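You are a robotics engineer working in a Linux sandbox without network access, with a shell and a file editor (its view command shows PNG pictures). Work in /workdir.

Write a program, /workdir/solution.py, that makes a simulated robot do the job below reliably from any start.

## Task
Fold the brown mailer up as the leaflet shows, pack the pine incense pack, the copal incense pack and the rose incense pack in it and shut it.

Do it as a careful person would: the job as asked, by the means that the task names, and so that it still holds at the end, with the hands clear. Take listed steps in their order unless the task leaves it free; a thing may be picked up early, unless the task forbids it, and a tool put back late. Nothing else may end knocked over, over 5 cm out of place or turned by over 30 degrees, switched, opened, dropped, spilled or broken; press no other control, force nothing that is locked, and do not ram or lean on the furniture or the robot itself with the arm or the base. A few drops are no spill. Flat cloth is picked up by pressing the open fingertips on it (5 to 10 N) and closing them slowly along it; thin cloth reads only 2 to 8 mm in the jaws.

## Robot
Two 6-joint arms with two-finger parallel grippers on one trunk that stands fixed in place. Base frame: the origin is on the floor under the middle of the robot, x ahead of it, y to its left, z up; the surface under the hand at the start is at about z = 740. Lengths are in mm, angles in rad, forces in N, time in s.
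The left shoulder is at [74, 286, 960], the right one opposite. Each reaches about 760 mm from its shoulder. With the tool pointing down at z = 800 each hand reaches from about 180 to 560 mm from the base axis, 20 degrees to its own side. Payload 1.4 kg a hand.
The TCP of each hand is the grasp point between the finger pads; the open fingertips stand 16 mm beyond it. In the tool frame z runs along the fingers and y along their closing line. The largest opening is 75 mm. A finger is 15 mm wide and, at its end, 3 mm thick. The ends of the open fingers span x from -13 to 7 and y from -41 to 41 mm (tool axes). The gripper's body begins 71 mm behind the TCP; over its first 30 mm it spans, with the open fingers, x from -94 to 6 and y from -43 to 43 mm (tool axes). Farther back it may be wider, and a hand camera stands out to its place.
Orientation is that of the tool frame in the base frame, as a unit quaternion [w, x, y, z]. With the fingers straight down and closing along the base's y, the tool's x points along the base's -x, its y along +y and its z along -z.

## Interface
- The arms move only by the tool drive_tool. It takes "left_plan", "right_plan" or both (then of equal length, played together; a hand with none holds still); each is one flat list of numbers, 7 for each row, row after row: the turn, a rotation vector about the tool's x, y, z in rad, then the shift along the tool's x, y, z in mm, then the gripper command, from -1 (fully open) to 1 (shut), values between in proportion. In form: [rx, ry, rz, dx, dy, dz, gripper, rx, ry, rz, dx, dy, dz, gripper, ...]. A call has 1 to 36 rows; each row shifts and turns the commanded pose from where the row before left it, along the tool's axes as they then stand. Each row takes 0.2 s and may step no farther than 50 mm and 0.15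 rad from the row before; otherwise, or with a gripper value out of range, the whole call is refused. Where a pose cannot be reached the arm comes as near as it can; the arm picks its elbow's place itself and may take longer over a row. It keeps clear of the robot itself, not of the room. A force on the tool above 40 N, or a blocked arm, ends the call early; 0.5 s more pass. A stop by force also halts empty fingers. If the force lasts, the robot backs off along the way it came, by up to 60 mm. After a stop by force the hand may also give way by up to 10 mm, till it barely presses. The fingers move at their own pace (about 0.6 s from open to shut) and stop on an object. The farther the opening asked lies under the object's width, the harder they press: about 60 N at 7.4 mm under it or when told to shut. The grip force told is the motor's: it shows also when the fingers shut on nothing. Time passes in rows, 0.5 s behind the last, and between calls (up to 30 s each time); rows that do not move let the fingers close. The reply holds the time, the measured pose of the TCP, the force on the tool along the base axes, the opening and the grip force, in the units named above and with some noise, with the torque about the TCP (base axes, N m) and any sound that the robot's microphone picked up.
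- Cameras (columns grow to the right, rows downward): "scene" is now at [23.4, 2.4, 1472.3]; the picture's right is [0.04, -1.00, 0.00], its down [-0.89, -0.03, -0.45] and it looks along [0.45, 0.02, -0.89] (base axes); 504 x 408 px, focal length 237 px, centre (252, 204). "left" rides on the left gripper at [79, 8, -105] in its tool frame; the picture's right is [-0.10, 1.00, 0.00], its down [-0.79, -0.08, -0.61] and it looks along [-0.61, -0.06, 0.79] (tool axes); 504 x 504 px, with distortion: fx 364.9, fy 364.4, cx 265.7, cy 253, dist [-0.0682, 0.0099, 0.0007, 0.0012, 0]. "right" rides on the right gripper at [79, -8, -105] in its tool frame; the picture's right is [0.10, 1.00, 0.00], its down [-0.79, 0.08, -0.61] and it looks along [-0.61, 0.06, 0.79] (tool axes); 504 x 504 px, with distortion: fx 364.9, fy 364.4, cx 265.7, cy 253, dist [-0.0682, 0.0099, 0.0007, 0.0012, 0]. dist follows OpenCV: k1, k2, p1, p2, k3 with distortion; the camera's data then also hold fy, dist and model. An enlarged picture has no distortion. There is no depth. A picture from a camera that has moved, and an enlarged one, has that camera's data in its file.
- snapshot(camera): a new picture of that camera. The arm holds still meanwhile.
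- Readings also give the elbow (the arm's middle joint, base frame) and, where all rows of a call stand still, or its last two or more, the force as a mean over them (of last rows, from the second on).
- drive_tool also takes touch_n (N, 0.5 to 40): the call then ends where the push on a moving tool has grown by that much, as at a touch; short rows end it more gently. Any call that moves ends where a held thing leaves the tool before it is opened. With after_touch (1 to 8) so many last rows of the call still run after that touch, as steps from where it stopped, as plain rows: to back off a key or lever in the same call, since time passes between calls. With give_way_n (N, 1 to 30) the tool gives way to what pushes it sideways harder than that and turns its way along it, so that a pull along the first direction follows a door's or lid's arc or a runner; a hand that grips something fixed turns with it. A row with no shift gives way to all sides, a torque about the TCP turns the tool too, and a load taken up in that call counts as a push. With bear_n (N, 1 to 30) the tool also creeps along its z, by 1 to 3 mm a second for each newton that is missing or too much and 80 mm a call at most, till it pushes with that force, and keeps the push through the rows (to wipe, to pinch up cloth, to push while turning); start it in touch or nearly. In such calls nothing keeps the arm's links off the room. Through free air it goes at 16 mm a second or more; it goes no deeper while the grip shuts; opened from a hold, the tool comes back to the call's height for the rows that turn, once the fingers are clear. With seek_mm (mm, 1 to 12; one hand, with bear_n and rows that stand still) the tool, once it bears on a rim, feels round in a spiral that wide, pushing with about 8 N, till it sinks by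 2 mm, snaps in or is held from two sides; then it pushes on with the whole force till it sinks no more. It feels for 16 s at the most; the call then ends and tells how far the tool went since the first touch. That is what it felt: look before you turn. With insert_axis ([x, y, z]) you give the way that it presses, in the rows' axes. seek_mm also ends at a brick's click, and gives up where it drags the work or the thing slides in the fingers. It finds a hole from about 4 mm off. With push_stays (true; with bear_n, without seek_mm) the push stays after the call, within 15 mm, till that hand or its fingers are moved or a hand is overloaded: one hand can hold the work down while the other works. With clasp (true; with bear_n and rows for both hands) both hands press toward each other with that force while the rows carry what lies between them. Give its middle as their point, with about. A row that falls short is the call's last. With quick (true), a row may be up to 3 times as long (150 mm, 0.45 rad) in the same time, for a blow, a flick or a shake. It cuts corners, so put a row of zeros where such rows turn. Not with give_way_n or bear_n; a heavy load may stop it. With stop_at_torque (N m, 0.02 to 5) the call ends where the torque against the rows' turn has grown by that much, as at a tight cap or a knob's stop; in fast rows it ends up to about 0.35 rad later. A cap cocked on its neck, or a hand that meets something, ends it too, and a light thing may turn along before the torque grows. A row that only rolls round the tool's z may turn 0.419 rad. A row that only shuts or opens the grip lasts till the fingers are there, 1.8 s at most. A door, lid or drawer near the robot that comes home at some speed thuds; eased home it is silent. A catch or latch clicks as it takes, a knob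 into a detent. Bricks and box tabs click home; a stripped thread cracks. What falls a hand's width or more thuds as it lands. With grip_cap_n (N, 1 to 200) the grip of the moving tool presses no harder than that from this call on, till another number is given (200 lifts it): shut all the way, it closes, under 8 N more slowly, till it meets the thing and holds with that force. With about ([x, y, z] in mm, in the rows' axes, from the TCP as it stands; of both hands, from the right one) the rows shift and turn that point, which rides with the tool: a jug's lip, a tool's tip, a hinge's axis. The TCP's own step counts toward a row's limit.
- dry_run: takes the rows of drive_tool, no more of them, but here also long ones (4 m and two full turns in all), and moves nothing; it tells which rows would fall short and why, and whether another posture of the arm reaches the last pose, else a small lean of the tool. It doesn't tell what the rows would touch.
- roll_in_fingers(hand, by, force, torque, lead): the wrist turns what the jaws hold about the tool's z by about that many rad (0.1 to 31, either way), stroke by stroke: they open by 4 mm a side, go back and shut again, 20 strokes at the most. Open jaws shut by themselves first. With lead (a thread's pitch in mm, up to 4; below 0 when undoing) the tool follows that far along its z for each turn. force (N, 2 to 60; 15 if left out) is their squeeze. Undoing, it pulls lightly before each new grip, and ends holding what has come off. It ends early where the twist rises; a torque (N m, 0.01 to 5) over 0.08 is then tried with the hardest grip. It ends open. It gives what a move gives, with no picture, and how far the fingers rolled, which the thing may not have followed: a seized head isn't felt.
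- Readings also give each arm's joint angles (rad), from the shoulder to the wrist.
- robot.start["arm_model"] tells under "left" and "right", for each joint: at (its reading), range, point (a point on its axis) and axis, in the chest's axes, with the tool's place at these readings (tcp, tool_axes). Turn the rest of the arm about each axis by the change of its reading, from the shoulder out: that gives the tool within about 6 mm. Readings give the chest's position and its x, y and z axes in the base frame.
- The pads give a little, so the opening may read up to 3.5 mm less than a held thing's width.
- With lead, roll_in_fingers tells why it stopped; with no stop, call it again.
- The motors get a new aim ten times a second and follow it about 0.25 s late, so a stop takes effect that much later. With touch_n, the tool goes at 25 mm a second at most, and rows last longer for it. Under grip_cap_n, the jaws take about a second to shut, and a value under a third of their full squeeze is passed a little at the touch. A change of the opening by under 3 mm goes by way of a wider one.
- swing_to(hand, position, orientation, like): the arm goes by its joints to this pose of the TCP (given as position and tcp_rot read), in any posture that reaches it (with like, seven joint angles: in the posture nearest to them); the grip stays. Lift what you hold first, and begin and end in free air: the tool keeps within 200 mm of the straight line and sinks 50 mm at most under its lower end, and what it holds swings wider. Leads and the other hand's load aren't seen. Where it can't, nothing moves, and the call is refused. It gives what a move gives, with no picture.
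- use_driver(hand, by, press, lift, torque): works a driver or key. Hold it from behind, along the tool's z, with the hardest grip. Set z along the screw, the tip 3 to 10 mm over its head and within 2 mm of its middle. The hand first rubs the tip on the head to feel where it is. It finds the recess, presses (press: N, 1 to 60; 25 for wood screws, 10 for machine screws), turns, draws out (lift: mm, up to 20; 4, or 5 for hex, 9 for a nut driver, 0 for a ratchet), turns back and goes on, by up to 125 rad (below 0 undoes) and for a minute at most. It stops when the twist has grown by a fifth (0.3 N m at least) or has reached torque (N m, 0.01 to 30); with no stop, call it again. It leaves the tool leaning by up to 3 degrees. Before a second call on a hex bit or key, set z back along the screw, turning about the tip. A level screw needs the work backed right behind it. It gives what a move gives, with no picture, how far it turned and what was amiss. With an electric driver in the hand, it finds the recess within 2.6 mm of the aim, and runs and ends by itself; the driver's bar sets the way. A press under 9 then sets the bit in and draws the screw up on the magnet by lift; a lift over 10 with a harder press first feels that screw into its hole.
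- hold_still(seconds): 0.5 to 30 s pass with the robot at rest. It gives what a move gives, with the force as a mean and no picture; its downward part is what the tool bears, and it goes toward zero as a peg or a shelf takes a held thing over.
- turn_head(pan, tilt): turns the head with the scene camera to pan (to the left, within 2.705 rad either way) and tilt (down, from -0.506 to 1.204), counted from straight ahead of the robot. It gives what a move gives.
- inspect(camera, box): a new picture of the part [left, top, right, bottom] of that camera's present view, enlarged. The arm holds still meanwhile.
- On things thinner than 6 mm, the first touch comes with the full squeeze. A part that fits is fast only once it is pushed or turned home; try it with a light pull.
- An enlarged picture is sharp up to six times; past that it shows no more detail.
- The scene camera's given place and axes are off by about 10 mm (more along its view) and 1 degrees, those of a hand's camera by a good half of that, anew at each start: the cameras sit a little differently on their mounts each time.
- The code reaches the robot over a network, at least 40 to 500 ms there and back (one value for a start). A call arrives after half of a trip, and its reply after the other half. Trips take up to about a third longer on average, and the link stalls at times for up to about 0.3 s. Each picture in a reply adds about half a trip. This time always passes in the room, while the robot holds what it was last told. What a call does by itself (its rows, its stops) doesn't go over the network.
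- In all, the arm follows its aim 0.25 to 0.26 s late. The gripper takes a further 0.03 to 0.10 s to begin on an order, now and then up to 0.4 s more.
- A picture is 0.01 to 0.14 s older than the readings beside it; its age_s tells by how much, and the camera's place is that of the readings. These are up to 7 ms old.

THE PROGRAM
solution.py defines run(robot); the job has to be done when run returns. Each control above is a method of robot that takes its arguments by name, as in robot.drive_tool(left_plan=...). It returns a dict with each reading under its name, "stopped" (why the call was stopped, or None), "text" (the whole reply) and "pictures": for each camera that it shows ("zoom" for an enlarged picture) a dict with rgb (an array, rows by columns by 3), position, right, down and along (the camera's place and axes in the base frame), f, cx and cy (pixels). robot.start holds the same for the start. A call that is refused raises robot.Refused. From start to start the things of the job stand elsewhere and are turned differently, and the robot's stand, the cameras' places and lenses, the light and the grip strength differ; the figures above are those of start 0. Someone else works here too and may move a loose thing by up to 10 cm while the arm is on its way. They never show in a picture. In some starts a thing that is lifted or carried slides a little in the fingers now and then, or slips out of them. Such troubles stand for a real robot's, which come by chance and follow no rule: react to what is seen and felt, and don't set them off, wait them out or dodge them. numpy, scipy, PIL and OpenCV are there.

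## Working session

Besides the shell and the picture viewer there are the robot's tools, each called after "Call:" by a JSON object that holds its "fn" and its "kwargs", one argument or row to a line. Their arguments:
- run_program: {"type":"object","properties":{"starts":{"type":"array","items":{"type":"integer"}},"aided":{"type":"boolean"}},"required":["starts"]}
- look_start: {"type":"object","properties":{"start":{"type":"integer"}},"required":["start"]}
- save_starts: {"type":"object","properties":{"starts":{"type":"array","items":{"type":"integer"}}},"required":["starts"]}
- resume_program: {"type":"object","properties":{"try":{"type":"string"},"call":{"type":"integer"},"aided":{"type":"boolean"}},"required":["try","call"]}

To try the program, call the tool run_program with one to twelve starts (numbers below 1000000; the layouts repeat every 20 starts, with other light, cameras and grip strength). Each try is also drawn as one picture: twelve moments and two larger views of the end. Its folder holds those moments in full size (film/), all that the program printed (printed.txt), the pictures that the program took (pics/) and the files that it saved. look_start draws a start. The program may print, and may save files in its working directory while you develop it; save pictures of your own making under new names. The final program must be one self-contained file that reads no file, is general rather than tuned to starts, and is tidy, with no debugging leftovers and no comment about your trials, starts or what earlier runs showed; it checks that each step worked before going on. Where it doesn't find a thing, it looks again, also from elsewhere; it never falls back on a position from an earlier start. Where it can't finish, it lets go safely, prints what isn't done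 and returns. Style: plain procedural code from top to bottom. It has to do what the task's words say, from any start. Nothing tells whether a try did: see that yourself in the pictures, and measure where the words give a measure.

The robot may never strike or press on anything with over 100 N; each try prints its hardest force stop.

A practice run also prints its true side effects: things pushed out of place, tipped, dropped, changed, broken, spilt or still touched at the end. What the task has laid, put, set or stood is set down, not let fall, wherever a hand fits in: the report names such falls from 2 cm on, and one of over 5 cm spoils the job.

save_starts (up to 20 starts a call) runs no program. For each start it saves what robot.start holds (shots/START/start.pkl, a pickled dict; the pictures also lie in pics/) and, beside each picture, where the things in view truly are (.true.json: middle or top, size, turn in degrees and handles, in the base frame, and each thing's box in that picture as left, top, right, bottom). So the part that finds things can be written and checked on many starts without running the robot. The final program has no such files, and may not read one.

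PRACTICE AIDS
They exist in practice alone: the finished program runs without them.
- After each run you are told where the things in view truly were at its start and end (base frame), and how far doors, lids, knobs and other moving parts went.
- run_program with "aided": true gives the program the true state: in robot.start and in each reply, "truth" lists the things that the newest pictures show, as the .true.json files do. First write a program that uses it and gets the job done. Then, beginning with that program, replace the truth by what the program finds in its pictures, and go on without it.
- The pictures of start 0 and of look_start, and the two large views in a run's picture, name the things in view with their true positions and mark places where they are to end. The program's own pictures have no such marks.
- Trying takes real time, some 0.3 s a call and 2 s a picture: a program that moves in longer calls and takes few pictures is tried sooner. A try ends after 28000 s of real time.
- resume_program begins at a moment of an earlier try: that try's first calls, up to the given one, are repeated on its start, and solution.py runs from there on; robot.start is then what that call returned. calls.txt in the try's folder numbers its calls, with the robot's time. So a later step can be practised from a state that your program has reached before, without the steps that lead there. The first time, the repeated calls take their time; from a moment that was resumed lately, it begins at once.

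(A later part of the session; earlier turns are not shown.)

```bash
cd /workdir && wc -l src/*.py && cat src/j_job.py
```

```text
  140 src/a_math.py
  235 src/b_see.py
  268 src/c_arm.py
   83 src/d_cal.py
  130 src/dev.py
  146 src/e_track.py
  415 src/f_fold.py
   74 src/g_packsee.py
  177 src/h_pack.py
  126 src/i_shut.py
  189 src/j_job.py
 1983 total


# ---------------------------------------------------------------- the job

def back_off(rig):
    """After a move that was cut short: open the hands a little, draw them back and up."""
    rig.pop("hold", None)
    for hand in SIDE:
        restart_from_here(rig, hand, min(rig["read"][hand + "_opening"] + 18, 75.0))
        tip, R, gap, _ = rig["goal"][hand]
        if tip[2] < TABLE + 150 or abs(in_box(rig["box"], tip)[1]) < 200:
            back = tip - 60 * R[:, 2], R, gap, NO_FORCE
            try:
                drive(rig, 100, cap=200, **{hand: [rig["goal"][hand], back, lifted(back, max(back[0][2] - TABLE, 110))]})
            except Stopped:
                pass


def attempt(rig, step, *args):
    """Do a step; if a move is cut short, back off. Gives what the step gives, or None."""
    try:
        return step(rig, *args)
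    except Stopped as stop:
        DEBUG("STOPPED", step.__name__, stop); ALARM(rig)
        back_off(rig)


def review(rig, *unsure):
    stand_aside(rig)
    locate(rig, *unsure)
    CHECK(rig)


def repeat(rig, what, done, unsure, step, *args):
    """Do a step and look at the mailer, until the step's purpose is seen to be met."""
    for _ in range(4):
        if done():
            return
        STAGE(rig, what)
        attempt(rig, step, *args)
        review(rig, *unsure)
    if not done():
        raise Failed(what + " didn't succeed")


def near(rig, place, within):
    return (abs(rig["box"] - place) < within).all()


def make_room(rig):
    """Lay the packs out of the blank's way; gives the y at which it is to be folded."""
    y = None
    for _ in range(7):
        view, packs = find_packs(rig, 3)
        if len(packs) < 3:
            raise Failed("not all three packs are seen")
        locate(rig)
        if y is not None and not any((oblong(place, *PACK[:2]) & working_room(rig["box"], y)[1]).any() for place in packs):
            return y
        y, moves = plan_room(rig, view, packs)
        DEBUG("   plan", y, [spot for _, _, spot in moves])
        if not all(attempt(rig, move_pack, *move) for move in moves):
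            y = None
        elif not moves:
            return y
    raise Failed("the packs could not be laid aside")


def raise_back(rig):
    if rig["folds"]["back"] >= 12 or lift_front(rig):
        stand_aside(rig, "left")
        lift_back(rig)


def raise_front(rig):
    if rig["folds"]["front"] > 7 or lift_front(rig):
        stand_aside(rig)
        hold_down(rig, "left", (15, 20), leaning("left", 29, 75, 80))
        if rig["folds"]["front"] < 35:
            push_front(rig, "right", 90)
        push_front(rig, "right", 110)
        let_go(rig)


def move_mailer(rig, *places):
    take_front(rig, "left")
    carry(rig, *places)
    leave_front(rig)


def fold_side(rig, side):
    """The other hand holds the floor down while this one turns the ears in and rolls the side wall over them."""
    ears = [side + " back ear", side + " front ear"]
    hold_down(rig, *{"left": ("right", (15, -20), leaning("right", 29, 98, 108)), "right": ("left", (0, 25), leaning("left", 28, 95, 95))}[side])
    for _ in range(3):
        for ear in ears:
            if rig["folds"][ear] < 42:
                push_ear(rig, side, ear.split()[1], 105)
        stand_aside(rig, side)
        locate(rig, *ears, "front"); CHECK(rig)
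        if min(rig["folds"][ear] for ear in ears) >= 42:
            locked = roll_side(rig, side)
            let_go(rig)
            return locked
    let_go(rig)


def fold_tray(rig, y):
    folds, aslant, straight = rig["folds"], vec(ASLANT[0], y, ASLANT[1]), vec(STRAIGHT, y, 0)
    repeat(rig, "sliding the blank into reach", lambda: near(rig, aslant, (16, 20, 6)), (), slide, aslant)
    repeat(rig, "raising the back wall", lambda: folds["back"] > 50, ("front", "back"), raise_back)
    repeat(rig, "raising the front wall", lambda: folds["front"] > 52, ("front", "back"), raise_front)
    repeat(rig, "turning the blank straight", lambda: near(rig, straight, (9, 20, 5)), ("front", "back"),
           lambda rig: move_mailer(rig, rig["box"] * (1, 1, 0), straight))
    for side in ("right", "left"):
        repeat(rig, "raising the %s side" % side, lambda: folds[side + " inner"] > 10, (), lift_strip, side)
    for side in SIDE:
        STAGE(rig, "folding the %s side" % side)
        if not attempt(rig, fold_side, side):
            raise Failed("the %s side wall didn't lock" % side)
        review(rig, "front", "back")


def square_tray(rig):
    square_front(rig)
    carry(rig, TURNED)
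    leave_front(rig)
    drive(rig, 220, left=[over_lid(rig, -20, 0.0), over_lid(rig, 150, 0.0)])
    take_front(rig, "right")
    square_back(rig)
    leave_front(rig)


def pack_from(rig, hand, packed):
    """Put the packs that lie on a hand's side into the mailer; gives how many it then holds."""
    for _ in range(8):
        _, packs = find_packs(rig, 3 - packed)
        packs = [place for place in packs if hand_for(rig, place) == hand]
        if not packs:
            return packed
        locate(rig); CHECK(rig)
        place = min(packs, key=lambda place: abs(place[1]))
        lean = lean_for(hand, place)
        if attempt(rig, pick_pack, hand, place, lean) and attempt(rig, put_pack, hand, packed, lean):
            packed += 1
        if packed == 3:
            return packed
    raise Failed("a pack could not be put in")


def turn_back(rig):
    travel(rig, left=over_lid(rig, 150, 28.0))
    drive(rig, 220, left=[over_lid(rig, -25, 28.0)])
    move_mailer(rig, vec(STRAIGHT + 8, 0, -4))


def fold_lid_flaps(rig):
    for side in ("right", "left"):
        press_side(rig, side)
    review(rig)
    for side in ("right", "left"):
        STAGE(rig, "wing " + side)
        hold_front(rig, OTHER[side])
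        fold_wing(rig, side)
        let_go(rig, gap=24.0)
        review(rig, side + " wing")
    STAGE(rig, "tuck")
    fold_tuck(rig)
    review(rig, "tuck")


def do_job(rig):
    STAGE(rig, "room")
    fold_tray(rig, make_room(rig))
    STAGE(rig, "square")
    square_tray(rig)
    STAGE(rig, "pack right")
    packed = pack_from(rig, "right", 0)
    STAGE(rig, "turn back")
    turn_back(rig)
    review(rig)
    STAGE(rig, "pack left")
    packed = pack_from(rig, "left", packed)
    STAGE(rig, "flaps")
    review(rig)
    fold_lid_flaps(rig)
    STAGE(rig, "lid")
    lower_lid(rig)
    stand_aside(rig); CHECK(rig)
```

```bash
cd /workdir && cat src/c_arm.py src/dev.py
```

```text
# ---------------------------------------------------------------- where the arms truly are
# An arm's calibration: joint offsets [0:6], sag of joints 2 to 5 [6:10], turn [10:13] and shift [13:16]
# of its foot, turn [16:19] and shift [19:22] of its camera on the mount.

CALIBRATION_SPREAD = np.r_[[0.05] * 6, 0.003, 0.004, 0.015, 0.015, 0.01, 0.01, 0.03, 20, 20, 5, [0.012] * 3, [6] * 3]
FINGER_CORNER = vec(6.0, 1.5, 15.5)


def camera_mount(hand):
    s = SIDE[hand]
    along = unit((-0.609, -0.0595 * s, 0.791))
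    right = unit(np.cross((0, 0, -1), along) * (1, 1, 0))
    return vec(79, 8 * s, -105), np.c_[right, np.cross(along, right), along]


def joint_errors(hand, cal, q):
    return cal[:6] + np.r_[0, cal[6:10] * weight_torques(hand, q)[1:5], 0]


def true_pose(hand, cal, p, R):
    """The TCP's true pose for a pose as the motors read it."""
    q = joints_for(hand, p, R)
    p, R = tool_at(hand, q + joint_errors(hand, cal, q))
    foot = rot(cal[10:13])
    return foot @ (p - shoulder(hand)) + shoulder(hand) + cal[13:16], foot @ R


def motor_pose(hand, cal, p, R):
    """The pose to command so that the TCP truly is at p, R."""
    foot = rot(cal[10:13])
    q = joints_for(hand, foot.T @ (p - shoulder(hand) - cal[13:16]) + shoulder(hand), foot.T @ R)
    return tool_at(hand, q - joint_errors(hand, cal, q - joint_errors(hand, cal, q)))


def true_mount(hand, cal):
    place, axes = camera_mount(hand)
    return place + cal[19:22], rot(cal[16:19]) @ axes


def true_view(hand, cal, view):
    """A hand camera's view with the camera where it truly is."""
    place, axes = camera_mount(hand)
    R = view["R"] @ axes.T
    R = rot(rotvec(R))
    p, R = true_pose(hand, cal, view["p"] - R @ place, R)
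    place, axes = true_mount(hand, cal)
    return dict(view, p=p + R @ place, R=R @ axes)


def fingertip_pixels(views):
    """The two open fingertips, from pictures that show them before changing backgrounds."""
    bright = np.percentile([v["rgb"][..., 0] for v in views], 85, axis=0).astype(np.float32)
    fine = cv2.resize(bright, None, fx=4, fy=4, interpolation=cv2.INTER_CUBIC)
    level = (np.percentile(bright[120:260, 150:380], 70) + np.median(bright[330:400, 110:140])) / 2
    _, labels = cv2.connectedComponents((fine < level).astype(np.uint8))
    dark = (fine < level) & (labels == np.bincount(labels[1800:][labels[1800:] > 0]).argmax())
    tips = []
    for left, right in ((90, 265), (275, 470)):
        rows, columns = np.nonzero(dark[:, 4 * left:4 * right])
        top = rows.min()
        tips.append(((columns[(rows >= top + 6) & (rows <= top + 12)].mean() + 0.5) / 4 + left - 0.5, top / 4 - 0.5))
    return np.array(tips)


def sighting(view, box, edges, x):
    """A camera pose measured on the blank, with the weights that its accuracy deserves."""
    seen = shifted(view, x)
    steps = np.diag([1e-4] * 3 + [0.03] * 3)
    base = edge_misses(seen, box, edges)
    slope = np.array([(edge_misses(shifted(seen, s), box, edges) - base) / s.max() for s in steps]).T
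    spread = np.linalg.inv(slope.T @ slope / 0.6 ** 2) + np.diag([0.002] * 3 + [0.6] * 3) ** 2
    return seen["p"], seen["R"], np.linalg.cholesky(np.linalg.inv(spread)).T


def fit_arm(hand, cal, sightings, tips=None):
    """Calibration that explains the sightings [(view as read, place, axes, weights)] and the fingertips."""
    corners = np.array([FINGER_CORNER * (1, s, 1) + (0, 37.5 * s, 0) for s in (-1, 1)])

    def misses(cal):
        out = [cal / CALIBRATION_SPREAD]
        for view, p, R, weights in sightings:
            model = true_view(hand, cal, view)
            out.append(weights @ np.r_[rotvec(model["R"] @ R.T), model["p"] - p])
        if tips is not None:
            p, R = true_mount(hand, cal)
            out.append((project(dict(sightings[0][0], p=p, R=R), corners) - tips).ravel() / 0.4)
        return np.concatenate(out)

    fit = least_squares(misses, cal, x_scale=CALIBRATION_SPREAD, loss="soft_l1", f_scale=2.5, max_nfev=15)
    return fit.x, fit.fun[22:]


# ---------------------------------------------------------------- moving
# A goal for a hand is (fingertip point, tool axes, opening, force that the tips exert), truly, in the room.

ROW_TIME = 0.2
JOINT_STIFFNESS = vec(80, 80, 80, 13, 13, 13)
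NO_FORCE = np.zeros(3)


class Failed(Exception):
    """A step that could not be done."""


class Stopped(Failed):
    """A move that the robot has cut short."""


def new_rig(robot):
    rig = {"robot": robot, "read": robot.start, "head": view_of(robot.start["pictures"]["scene"]),
           "scene": np.zeros(6), "cal": {h: np.zeros(22) for h in SIDE}, "goal": {}, "aim": {}, "trim": {},
           "folds": dict(FLAT), "clicks": 0}
    for hand in SIDE:
        restart_from_here(rig, hand, 75.0)
    return rig


def read_pose(rig, hand):
    w, x, y, z = rig["read"][hand + "_tcp_rot"]
    return np.array(rig["read"][hand + "_position"], float), Rotation.from_quat((x, y, z, w)).as_matrix()


def tip_pose(rig, hand):
    """Where the fingertips are now."""
    p, R = true_pose(hand, rig["cal"][hand], *read_pose(rig, hand))
    return p + R @ TIP, R


def restart_from_here(rig, hand, gap):
    rig["aim"][hand], rig["trim"][hand] = read_pose(rig, hand), np.zeros(3)
    rig["goal"][hand] = (*tip_pose(rig, hand), gap, NO_FORCE)


def command_for(rig, hand, goal):
    """The pose to command for a goal: the soft joints are led ahead by what the force bends them."""
    tip, R, _, force = goal
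    p, R = motor_pose(hand, rig["cal"][hand], tip - R @ TIP, R)
    if not force.any():
        return p, R
    q = joints_for(hand, p, R)
    torque = [np.cross(p + R @ TIP - t - L @ point, force) @ L @ axis / 1000
              for (L, t), point, axis in zip(links_at(hand, q), JOINT_POINT, JOINT_AXIS)]
    return tool_at(hand, q + torque / JOINT_STIFFNESS)


def between(a, b, share):
    return (a[0] + (b[0] - a[0]) * share, a[1] @ rot(rotvec(a[1].T @ b[1]) * share),
            a[2] + (b[2] - a[2]) * share, a[3] + (b[3] - a[3]) * share)


def rows_needed(a, b, speed):
    way = np.linalg.norm(b[0] - a[0]) + 3 * np.linalg.norm(b[3] - a[3])
    return max(1, int(np.ceil(max(way / min(speed * ROW_TIME, 42),
                                  np.linalg.norm(rotvec(a[1].T @ b[1])) / min(speed / 700, 0.135),
                                  abs(b[2] - a[2]) / min(speed * ROW_TIME * 2, 25)) - 1e-6)))


def within_reach(hand, p, R):
    """A pose that the joints allow: the fingertips stay where they are asked, the hand leans if it must."""
    q, low, high = joints_for(hand, p, R), np.maximum(JOINT_LOW, (-9, -9, 0.3, -9, -9, -9)) + 0.02, JOINT_HIGH - 0.02
    if ((q >= low) & (q <= high)).all():
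        return p, R

    def misses(q):
        at, axes = tool_at(hand, q)
        return np.r_[at + axes @ TIP - p - R @ TIP, 25 * rotvec(axes @ R.T)]

    return tool_at(hand, least_squares(misses, np.clip(q, low + 1e-3, high - 1e-3), bounds=(low, high), max_nfev=20).x)


def aim_for(rig, hand, goal):
    p, R = command_for(rig, hand, goal)
    return *within_reach(hand, p + rig["trim"][hand], R), goal[2], NO_FORCE


def reachable(hand, goal, margin=0.1):
    return reach_margin(hand, goal[0] - goal[1] @ TIP, goal[1]) > margin and room_margin(*goal[:2]) > 16


def plan_for(rig, hand, steps):
    rows = []
    for goal, (p, R, gap, _) in steps:
        p0, R0 = rig["aim"][hand]
        rows += [*rotvec(R0.T @ R), *R0.T @ (p - p0), np.clip(1 - gap / 37.5, -1, 1)]
        rig["aim"][hand], rig["goal"][hand] = (p, R), goal
    return [float(x) for x in rows]


def steps_for(rig, speed, paths):
    """Each hand's path cut into rows: the goal and the pose to command for it."""
    steps = {hand: [(rig["goal"][hand], (*rig["aim"][hand], rig["goal"][hand][2], NO_FORCE))] for hand in paths}
    for k in range(max(len(path) for path in paths.values())):
        legs = {hand: (steps[hand][-1][0], path[min(k, len(path) - 1)]) for hand, path in paths.items()}
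        count = max(rows_needed(a, b, speed) for a, b in legs.values())
        for i in range(count):
            goals = {hand: between(a, b, (i + 1) / count) for hand, (a, b) in legs.items()}
            aims = {hand: (steps[hand][-1][1], aim_for(rig, hand, goal)) for hand, goal in goals.items()}
            parts = int(max(max(np.linalg.norm(b[0] - a[0]) / 49, np.linalg.norm(rotvec(a[1].T @ b[1])) / 0.148)
                            for a, b in aims.values())) + 1
            for hand, (a, b) in aims.items():
                steps[hand] += [(goals[hand], between(a, b, (j + 1) / parts)) for j in range(parts)]
    return {hand: rows[1:] for hand, rows in steps.items()}


def drive(rig, speed=120.0, pause=0, cap=None, **paths):
    """Lead one or both hands through lists of goals, in step, at no more than speed (mm/s)."""
    steps = {hand: rows + rows[-1:] * pause for hand, rows in steps_for(rig, speed, paths).items()}
    count = min(len(rows) for rows in steps.values())
    for first in range(0, count, 36):
        plans = {hand + "_plan": plan_for(rig, hand, rows[first:first + 36]) for hand, rows in steps.items()}
        rig["read"] = rig["robot"].drive_tool(**plans, **({"grip_cap_n": cap} if cap else {}))
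        rig["clicks"] += "heard: click" in rig["read"]["text"]
        stop = rig["read"]["stopped"] or ""
        if stop or "out of reach" in rig["read"]["text"]:
            row = re.search(r"row (\d+)", stop)
            done = min(first + int(row.group(1)) if row else count, count) - 1
            for hand in paths:
                restart_from_here(rig, hand, steps[hand][done][0][2])
            if "left the tool" not in stop:
                raise Stopped(stop or "a pose was out of reach")
            return drive(rig, speed, **{hand: [goal for goal, _ in rows[min(done + 1, count - 1):]] for hand, rows in steps.items()})


def grip(rig, hand, gap, cap=200):
    """Move the fingers alone, pressing no harder than cap (N); gives the opening."""
    tip, R, _, force = rig["goal"][hand]
    rig["goal"][hand] = tip, R, gap, force
    drive(rig, cap=cap, pause=1, **{hand: [rig["goal"][hand]]})
    return rig["read"][hand + "_opening"]


def travel(rig, speed=220.0, pause=0, **goals):
    """A long way through free air: the tips go straight, the wrists turn as their joints allow."""
    paths = {}
    for hand, goal in goals.items():
        a, b = (joints_for(hand, g[0] - g[1] @ TIP, g[1]) for g in (rig["goal"][hand], goal))
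        steps = [between(rig["goal"][hand], goal, share) + (share,) for share in (1 / 3, 2 / 3)]
        paths[hand] = [(p, tool_at(hand, a + (b - a) * share)[1], gap, NO_FORCE) for p, _, gap, _, share in steps] + [goal]
        rig["trim"][hand] = np.zeros(3)
    drive(rig, speed, pause, **paths)


def settle(rig, *hands):
    """In free air: take up most of what the soft joints leave between goal and reading."""
    for hand in hands:
        rig["trim"][hand] = rig["trim"][hand] + 0.6 * np.clip(rig["goal"][hand][0] - tip_pose(rig, hand)[0], -12, 12)
    drive(rig, **{hand: [rig["goal"][hand]] for hand in hands})


def look(rig, hand):
    return true_view(hand, rig["cal"][hand], view_of(rig["robot"].snapshot(camera=hand)["pictures"][hand]))


def look_down(rig, centre, half_width):
    """An enlarged view from the head of the place around a point."""
    whole = shifted(rig["head"], rig["scene"])
    x, y = project(whole, np.asarray(centre, float))
    w = half_width * whole["f"][0] / ((centre - whole["p"]) @ whole["R"][:, 2])
    w = min(w, 250)
    x, y = np.clip(x, w, 504 - w), np.clip(y, 0.81 * w, 408 - 0.81 * w)
    reply = rig["robot"].inspect(camera="scene", box=[int(x - w), int(y - 0.81 * w), int(x + w), int(y + 0.81 * w)])
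    return shifted(view_of(reply["pictures"]["zoom"]), rig["scene"])


def park_pose(hand, wider=0):
    return vec(290 - wider, (430 + wider) * SIDE[hand], 960), rz(-30 * SIDE[hand]) @ DOWN, 75.0, NO_FORCE


import pickle, os
from PIL import Image
np.set_printoptions(precision=1, suppress=True, linewidth=200)
import builtins
def DEBUG(*a, **k):
    with open("debug.txt", "a") as f: builtins.print(*a, **k, file=f)
START = {}
def key_of(robot): return "%.1f_%.1f_%.1f" % tuple(robot.start["pictures"]["scene"]["position"])
def cached(robot):
    rig = new_rig(robot); import glob
    old, _ = pickle.load(open("/workdir/state/cal_" + key_of(robot) + ".pkl", "rb"))
    for k in ("cal", "scene", "box"): rig[k] = old[k]
    centre_on_arms(rig); RIG[0] = rig
    return rig
def resumed(robot, start, box, **folds):
    rig = new_rig(type("S", (), {"start": pickle.load(open("/workdir/shots/%d/start.pkl" % start, "rb"))}))
    key = key_of(rig["robot"]); rig["robot"] = robot; rig["read"] = robot.hold_still(seconds=0.5)
    old, _ = pickle.load(open("/workdir/state/cal_" + key + ".pkl", "rb"))
    for k in ("cal", "scene", "box"): rig[k] = old[k]
    centre_on_arms(rig); RIG[0] = rig; rig["box"] = vec(*box); rig["folds"].update({k.replace("_", " "): v for k, v in folds.items()})
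    for h in SIDE: restart_from_here(rig, h, rig["read"][h + "_opening"])
    return rig
LONG = {"front wall": "front", "back wall": "back", "lid": "lid", "tuck flap": "tuck"}
for _s in ("left", "right"):
    for _n, _k in (("front ear", "front ear"), ("back ear", "back ear"), ("outer wall", "outer"), ("wall top", "top"), ("inner wall", "inner"), ("lid wing", "wing")):
        LONG[_s + " " + _n] = _s + " " + _k
def take(rig, T):
    for n, t in T.items():
        if "now" in t and n[13:] in LONG: rig["folds"][LONG[n[13:]]] = t["now"]
def live(rig):
    T = {t["name"]: t for t in rig["read"].get("truth", [])}; m = T.get("brown mailer")
    return " ".join("%s=%.1f" % (SHORT[n[13:]], t["now"]) for n, t in sorted(T.items()) if "now" in t and n[13:] in SHORT and abs(t["now"]) > 0.6) + (" | %.0f %.0f %.0f yaw %.0f tilt %.0f" % (*m["centre"], m["yaw"], m["tilt"]) if m else "")
def PEEK(rig, hand): DEBUG("      live", live(rig))
def learn(rig): take(rig, {t["name"]: t for t in rig["read"].get("truth", [])})
def focus(rig, at, half=120): truth(rig, "focus", at=at, half=half)
def sync(rig, tag=""):
    take(rig, truth(rig, "%s %.0fs" % (tag, rig["read"]["time"]), half=200))
    import json, glob; TRUE.append((tag, rig["box"].copy(), dict(rig["folds"]), rig["scene"].copy())); pickle.dump(TRUE, open("true.pkl", "wb"))
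TRUE = []
def save(rig, name, **extra):
    pickle.dump(({k: v for k, v in rig.items() if k != "robot"}, extra), open(name + ".pkl", "wb"))
def load(robot, path):
    rig, extra = pickle.load(open("/workdir/runs/" + path + ".pkl", "rb"))
    rig["robot"] = robot; RIG[0] = rig; rig.setdefault("clicks", 0)
    if "goal" not in rig: rig["goal"] = {h: park_pose(h) for h in SIDE}
    if "box" in extra: rig["box"] = extra["box"]
    return rig, extra
SHORT = {"front wall": "F", "back wall": "B", "lid": "LID", "tuck flap": "TUCK"}
for _s in ("left", "right"):
    for _n, _k in (("front ear", "fe"), ("back ear", "be"), ("outer wall", "o"), ("wall top", "t"), ("inner wall", "i"), ("lid wing", "w")):
        SHORT[_s + " " + _n] = _s[0].upper() + _k
def truth(rig, tag="", cams=("scene",), at=None, half=260):
    T = {}
    for c in cams:
        if c == "scene":
            whole = shifted(rig["head"], rig["scene"])
            centre = in_room(rig["box"], (30, 0, 40) if at is None else at)
            x, y = project(whole, centre)
            w = half * whole["f"][0] / ((centre - whole["p"]) @ whole["R"][:, 2])
            r = rig["robot"].inspect(camera="scene", box=[int(x - w), int(y - 0.81 * w), int(x + w), int(y + 0.81 * w)])
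        else:
            r = rig["robot"].snapshot(camera=c)
        for t in r.get("truth", []): T[t["name"]] = t
    o = " ".join("%s=%.1f" % (SHORT[n[13:]], t["now"]) for n, t in sorted(T.items()) if "now" in t and n[13:] in SHORT and abs(t["now"]) > 0.6)
    m = T.get("brown mailer")
    print(tag, "|", o, "|", "%.0f %.0f %.0f yaw %.0f tilt %.0f" % (*m["centre"], m["yaw"], m["tilt"]) if m else "")
    return T
def state(rig, h, tag=""):
    p, R = tip_pose(rig, h)
    DEBUG(tag, h, "aim", in_box(rig["box"], rig["goal"][h][0]), "at", in_box(rig["box"], p), "F", rig["read"][h + "_force"], "gap", rig["read"][h + "_opening"], rig["read"]["stopped"] or "", rig["read"].get("sound", ""))
def bp(rig, p, R, gap=0.0, F=(0, 0, 0)):
    return in_room(rig["box"], p), rz(rig["box"][2]) @ R, gap, rz(rig["box"][2]) @ F
LOG = []
_drive = drive
STRICT = [True]
def drive(rig, *a, **k):
    try: _drive(rig, *a, **k)
    finally:
        known = ("time", "left_", "right_", "chest", "head", "left joints", "right joints", "stops so far")
        for line in rig["read"]["text"].split("\n"):
            if not line.startswith(known): DEBUG("   !! %.0fs" % rig["read"]["time"], line[:170])
def ALARM(rig):
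    state(rig, "left"); state(rig, "right"); ALARMS.append(1)
    if len(ALARMS) > 3: raise Failed("too many stops")
ALARMS = []
STAGES = []
def STAGE(rig, what):
    STAGES.append((what, rig["read"]["time"])); DEBUG("== %s %.0fs call %d" % (what, rig["read"]["time"], rig["robot"].calls)); save(rig, "s%03d" % rig["robot"].calls)
def CHECK(rig):
    T = {t["name"]: t for t in rig["robot"].last_truth}; m = T.get("brown mailer")
    DEBUG("   true", live({"read": {"truth": rig["robot"].last_truth}}), "| mine", rig["box"])
    if m and m["tilt"] > 50: raise Failed("toppled")

def swing(rig, h, g): return travel(rig, **{h: g})
def fg(rig, p, R, gap, side, F=(0, 0, 0)):
    return bp(rig, vec(*p) - R @ (0, side * gap / 2, 0), R, gap, F)

def fstate(rig, h, side, tag=""):
    p, R = tip_pose(rig, h); g = rig["goal"][h]
    print(tag, h[0], "aim", in_box(rig["box"], g[0] + g[1] @ (0, side * g[2] / 2, 0)), "at", in_box(rig["box"], p + R @ (0, side * g[2] / 2, 0)), "F", rig["read"][h + "_force"], "gap", rig["read"][h + "_opening"], rig["read"]["stopped"] or "", end=" ")


class Spy:
    def __init__(s, robot): s.r = robot; s.log = []; s.calls = 0; s.last_truth = []
    def __getattr__(s, n): return getattr(s.r, n)
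    def inspect(s, **k):
        s.calls += 1; r = s.r.inspect(**k); s.last_truth = r.get("truth", []); return r
    def snapshot(s, **k):
        s.calls += 1; return s.r.snapshot(**k)
    def drive_tool(s, **k):
        s.calls += 1
        r = s.r.drive_tool(**k); rig = RIG[0]
        s.log.append((k, {n: v for n, v in r.items() if n not in ("pictures", "truth")}, dict(rig["aim"]), dict(rig["goal"]), rig.get("box"), live({"read": r}))); return r
RIG = [None]
def run(robot):
    robot = Spy(robot)
    try: main(robot)
    except Exception as e:
        import traceback; m = ("EXC", repr(e), STAGES[-1:], [f.name + ":%d" % f.lineno for f in traceback.extract_tb(e.__traceback__)][2:7]); print(*m); DEBUG(*m)
    pickle.dump(robot.log, open("log.pkl", "wb"))

def which(robot):
    import glob
    for f in glob.glob("/workdir/shots/*/start.pkl"):
        if np.allclose(pickle.load(open(f, "rb"))["pictures"]["scene"]["position"], robot.start["pictures"]["scene"]["position"]): return int(f.split("/")[-2])

KEPT = []
def KEEP(rig, view, unsure):
    KEPT.append((rig["read"]["time"], {k: view[k] for k in ("p", "R", "f", "c", "dist", "rgb", "hidden")}, rig["box"].copy(), dict(rig["folds"]), unsure, rig["robot"].last_truth)); pickle.dump(KEPT, open("kept.pkl", "wb"))
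```

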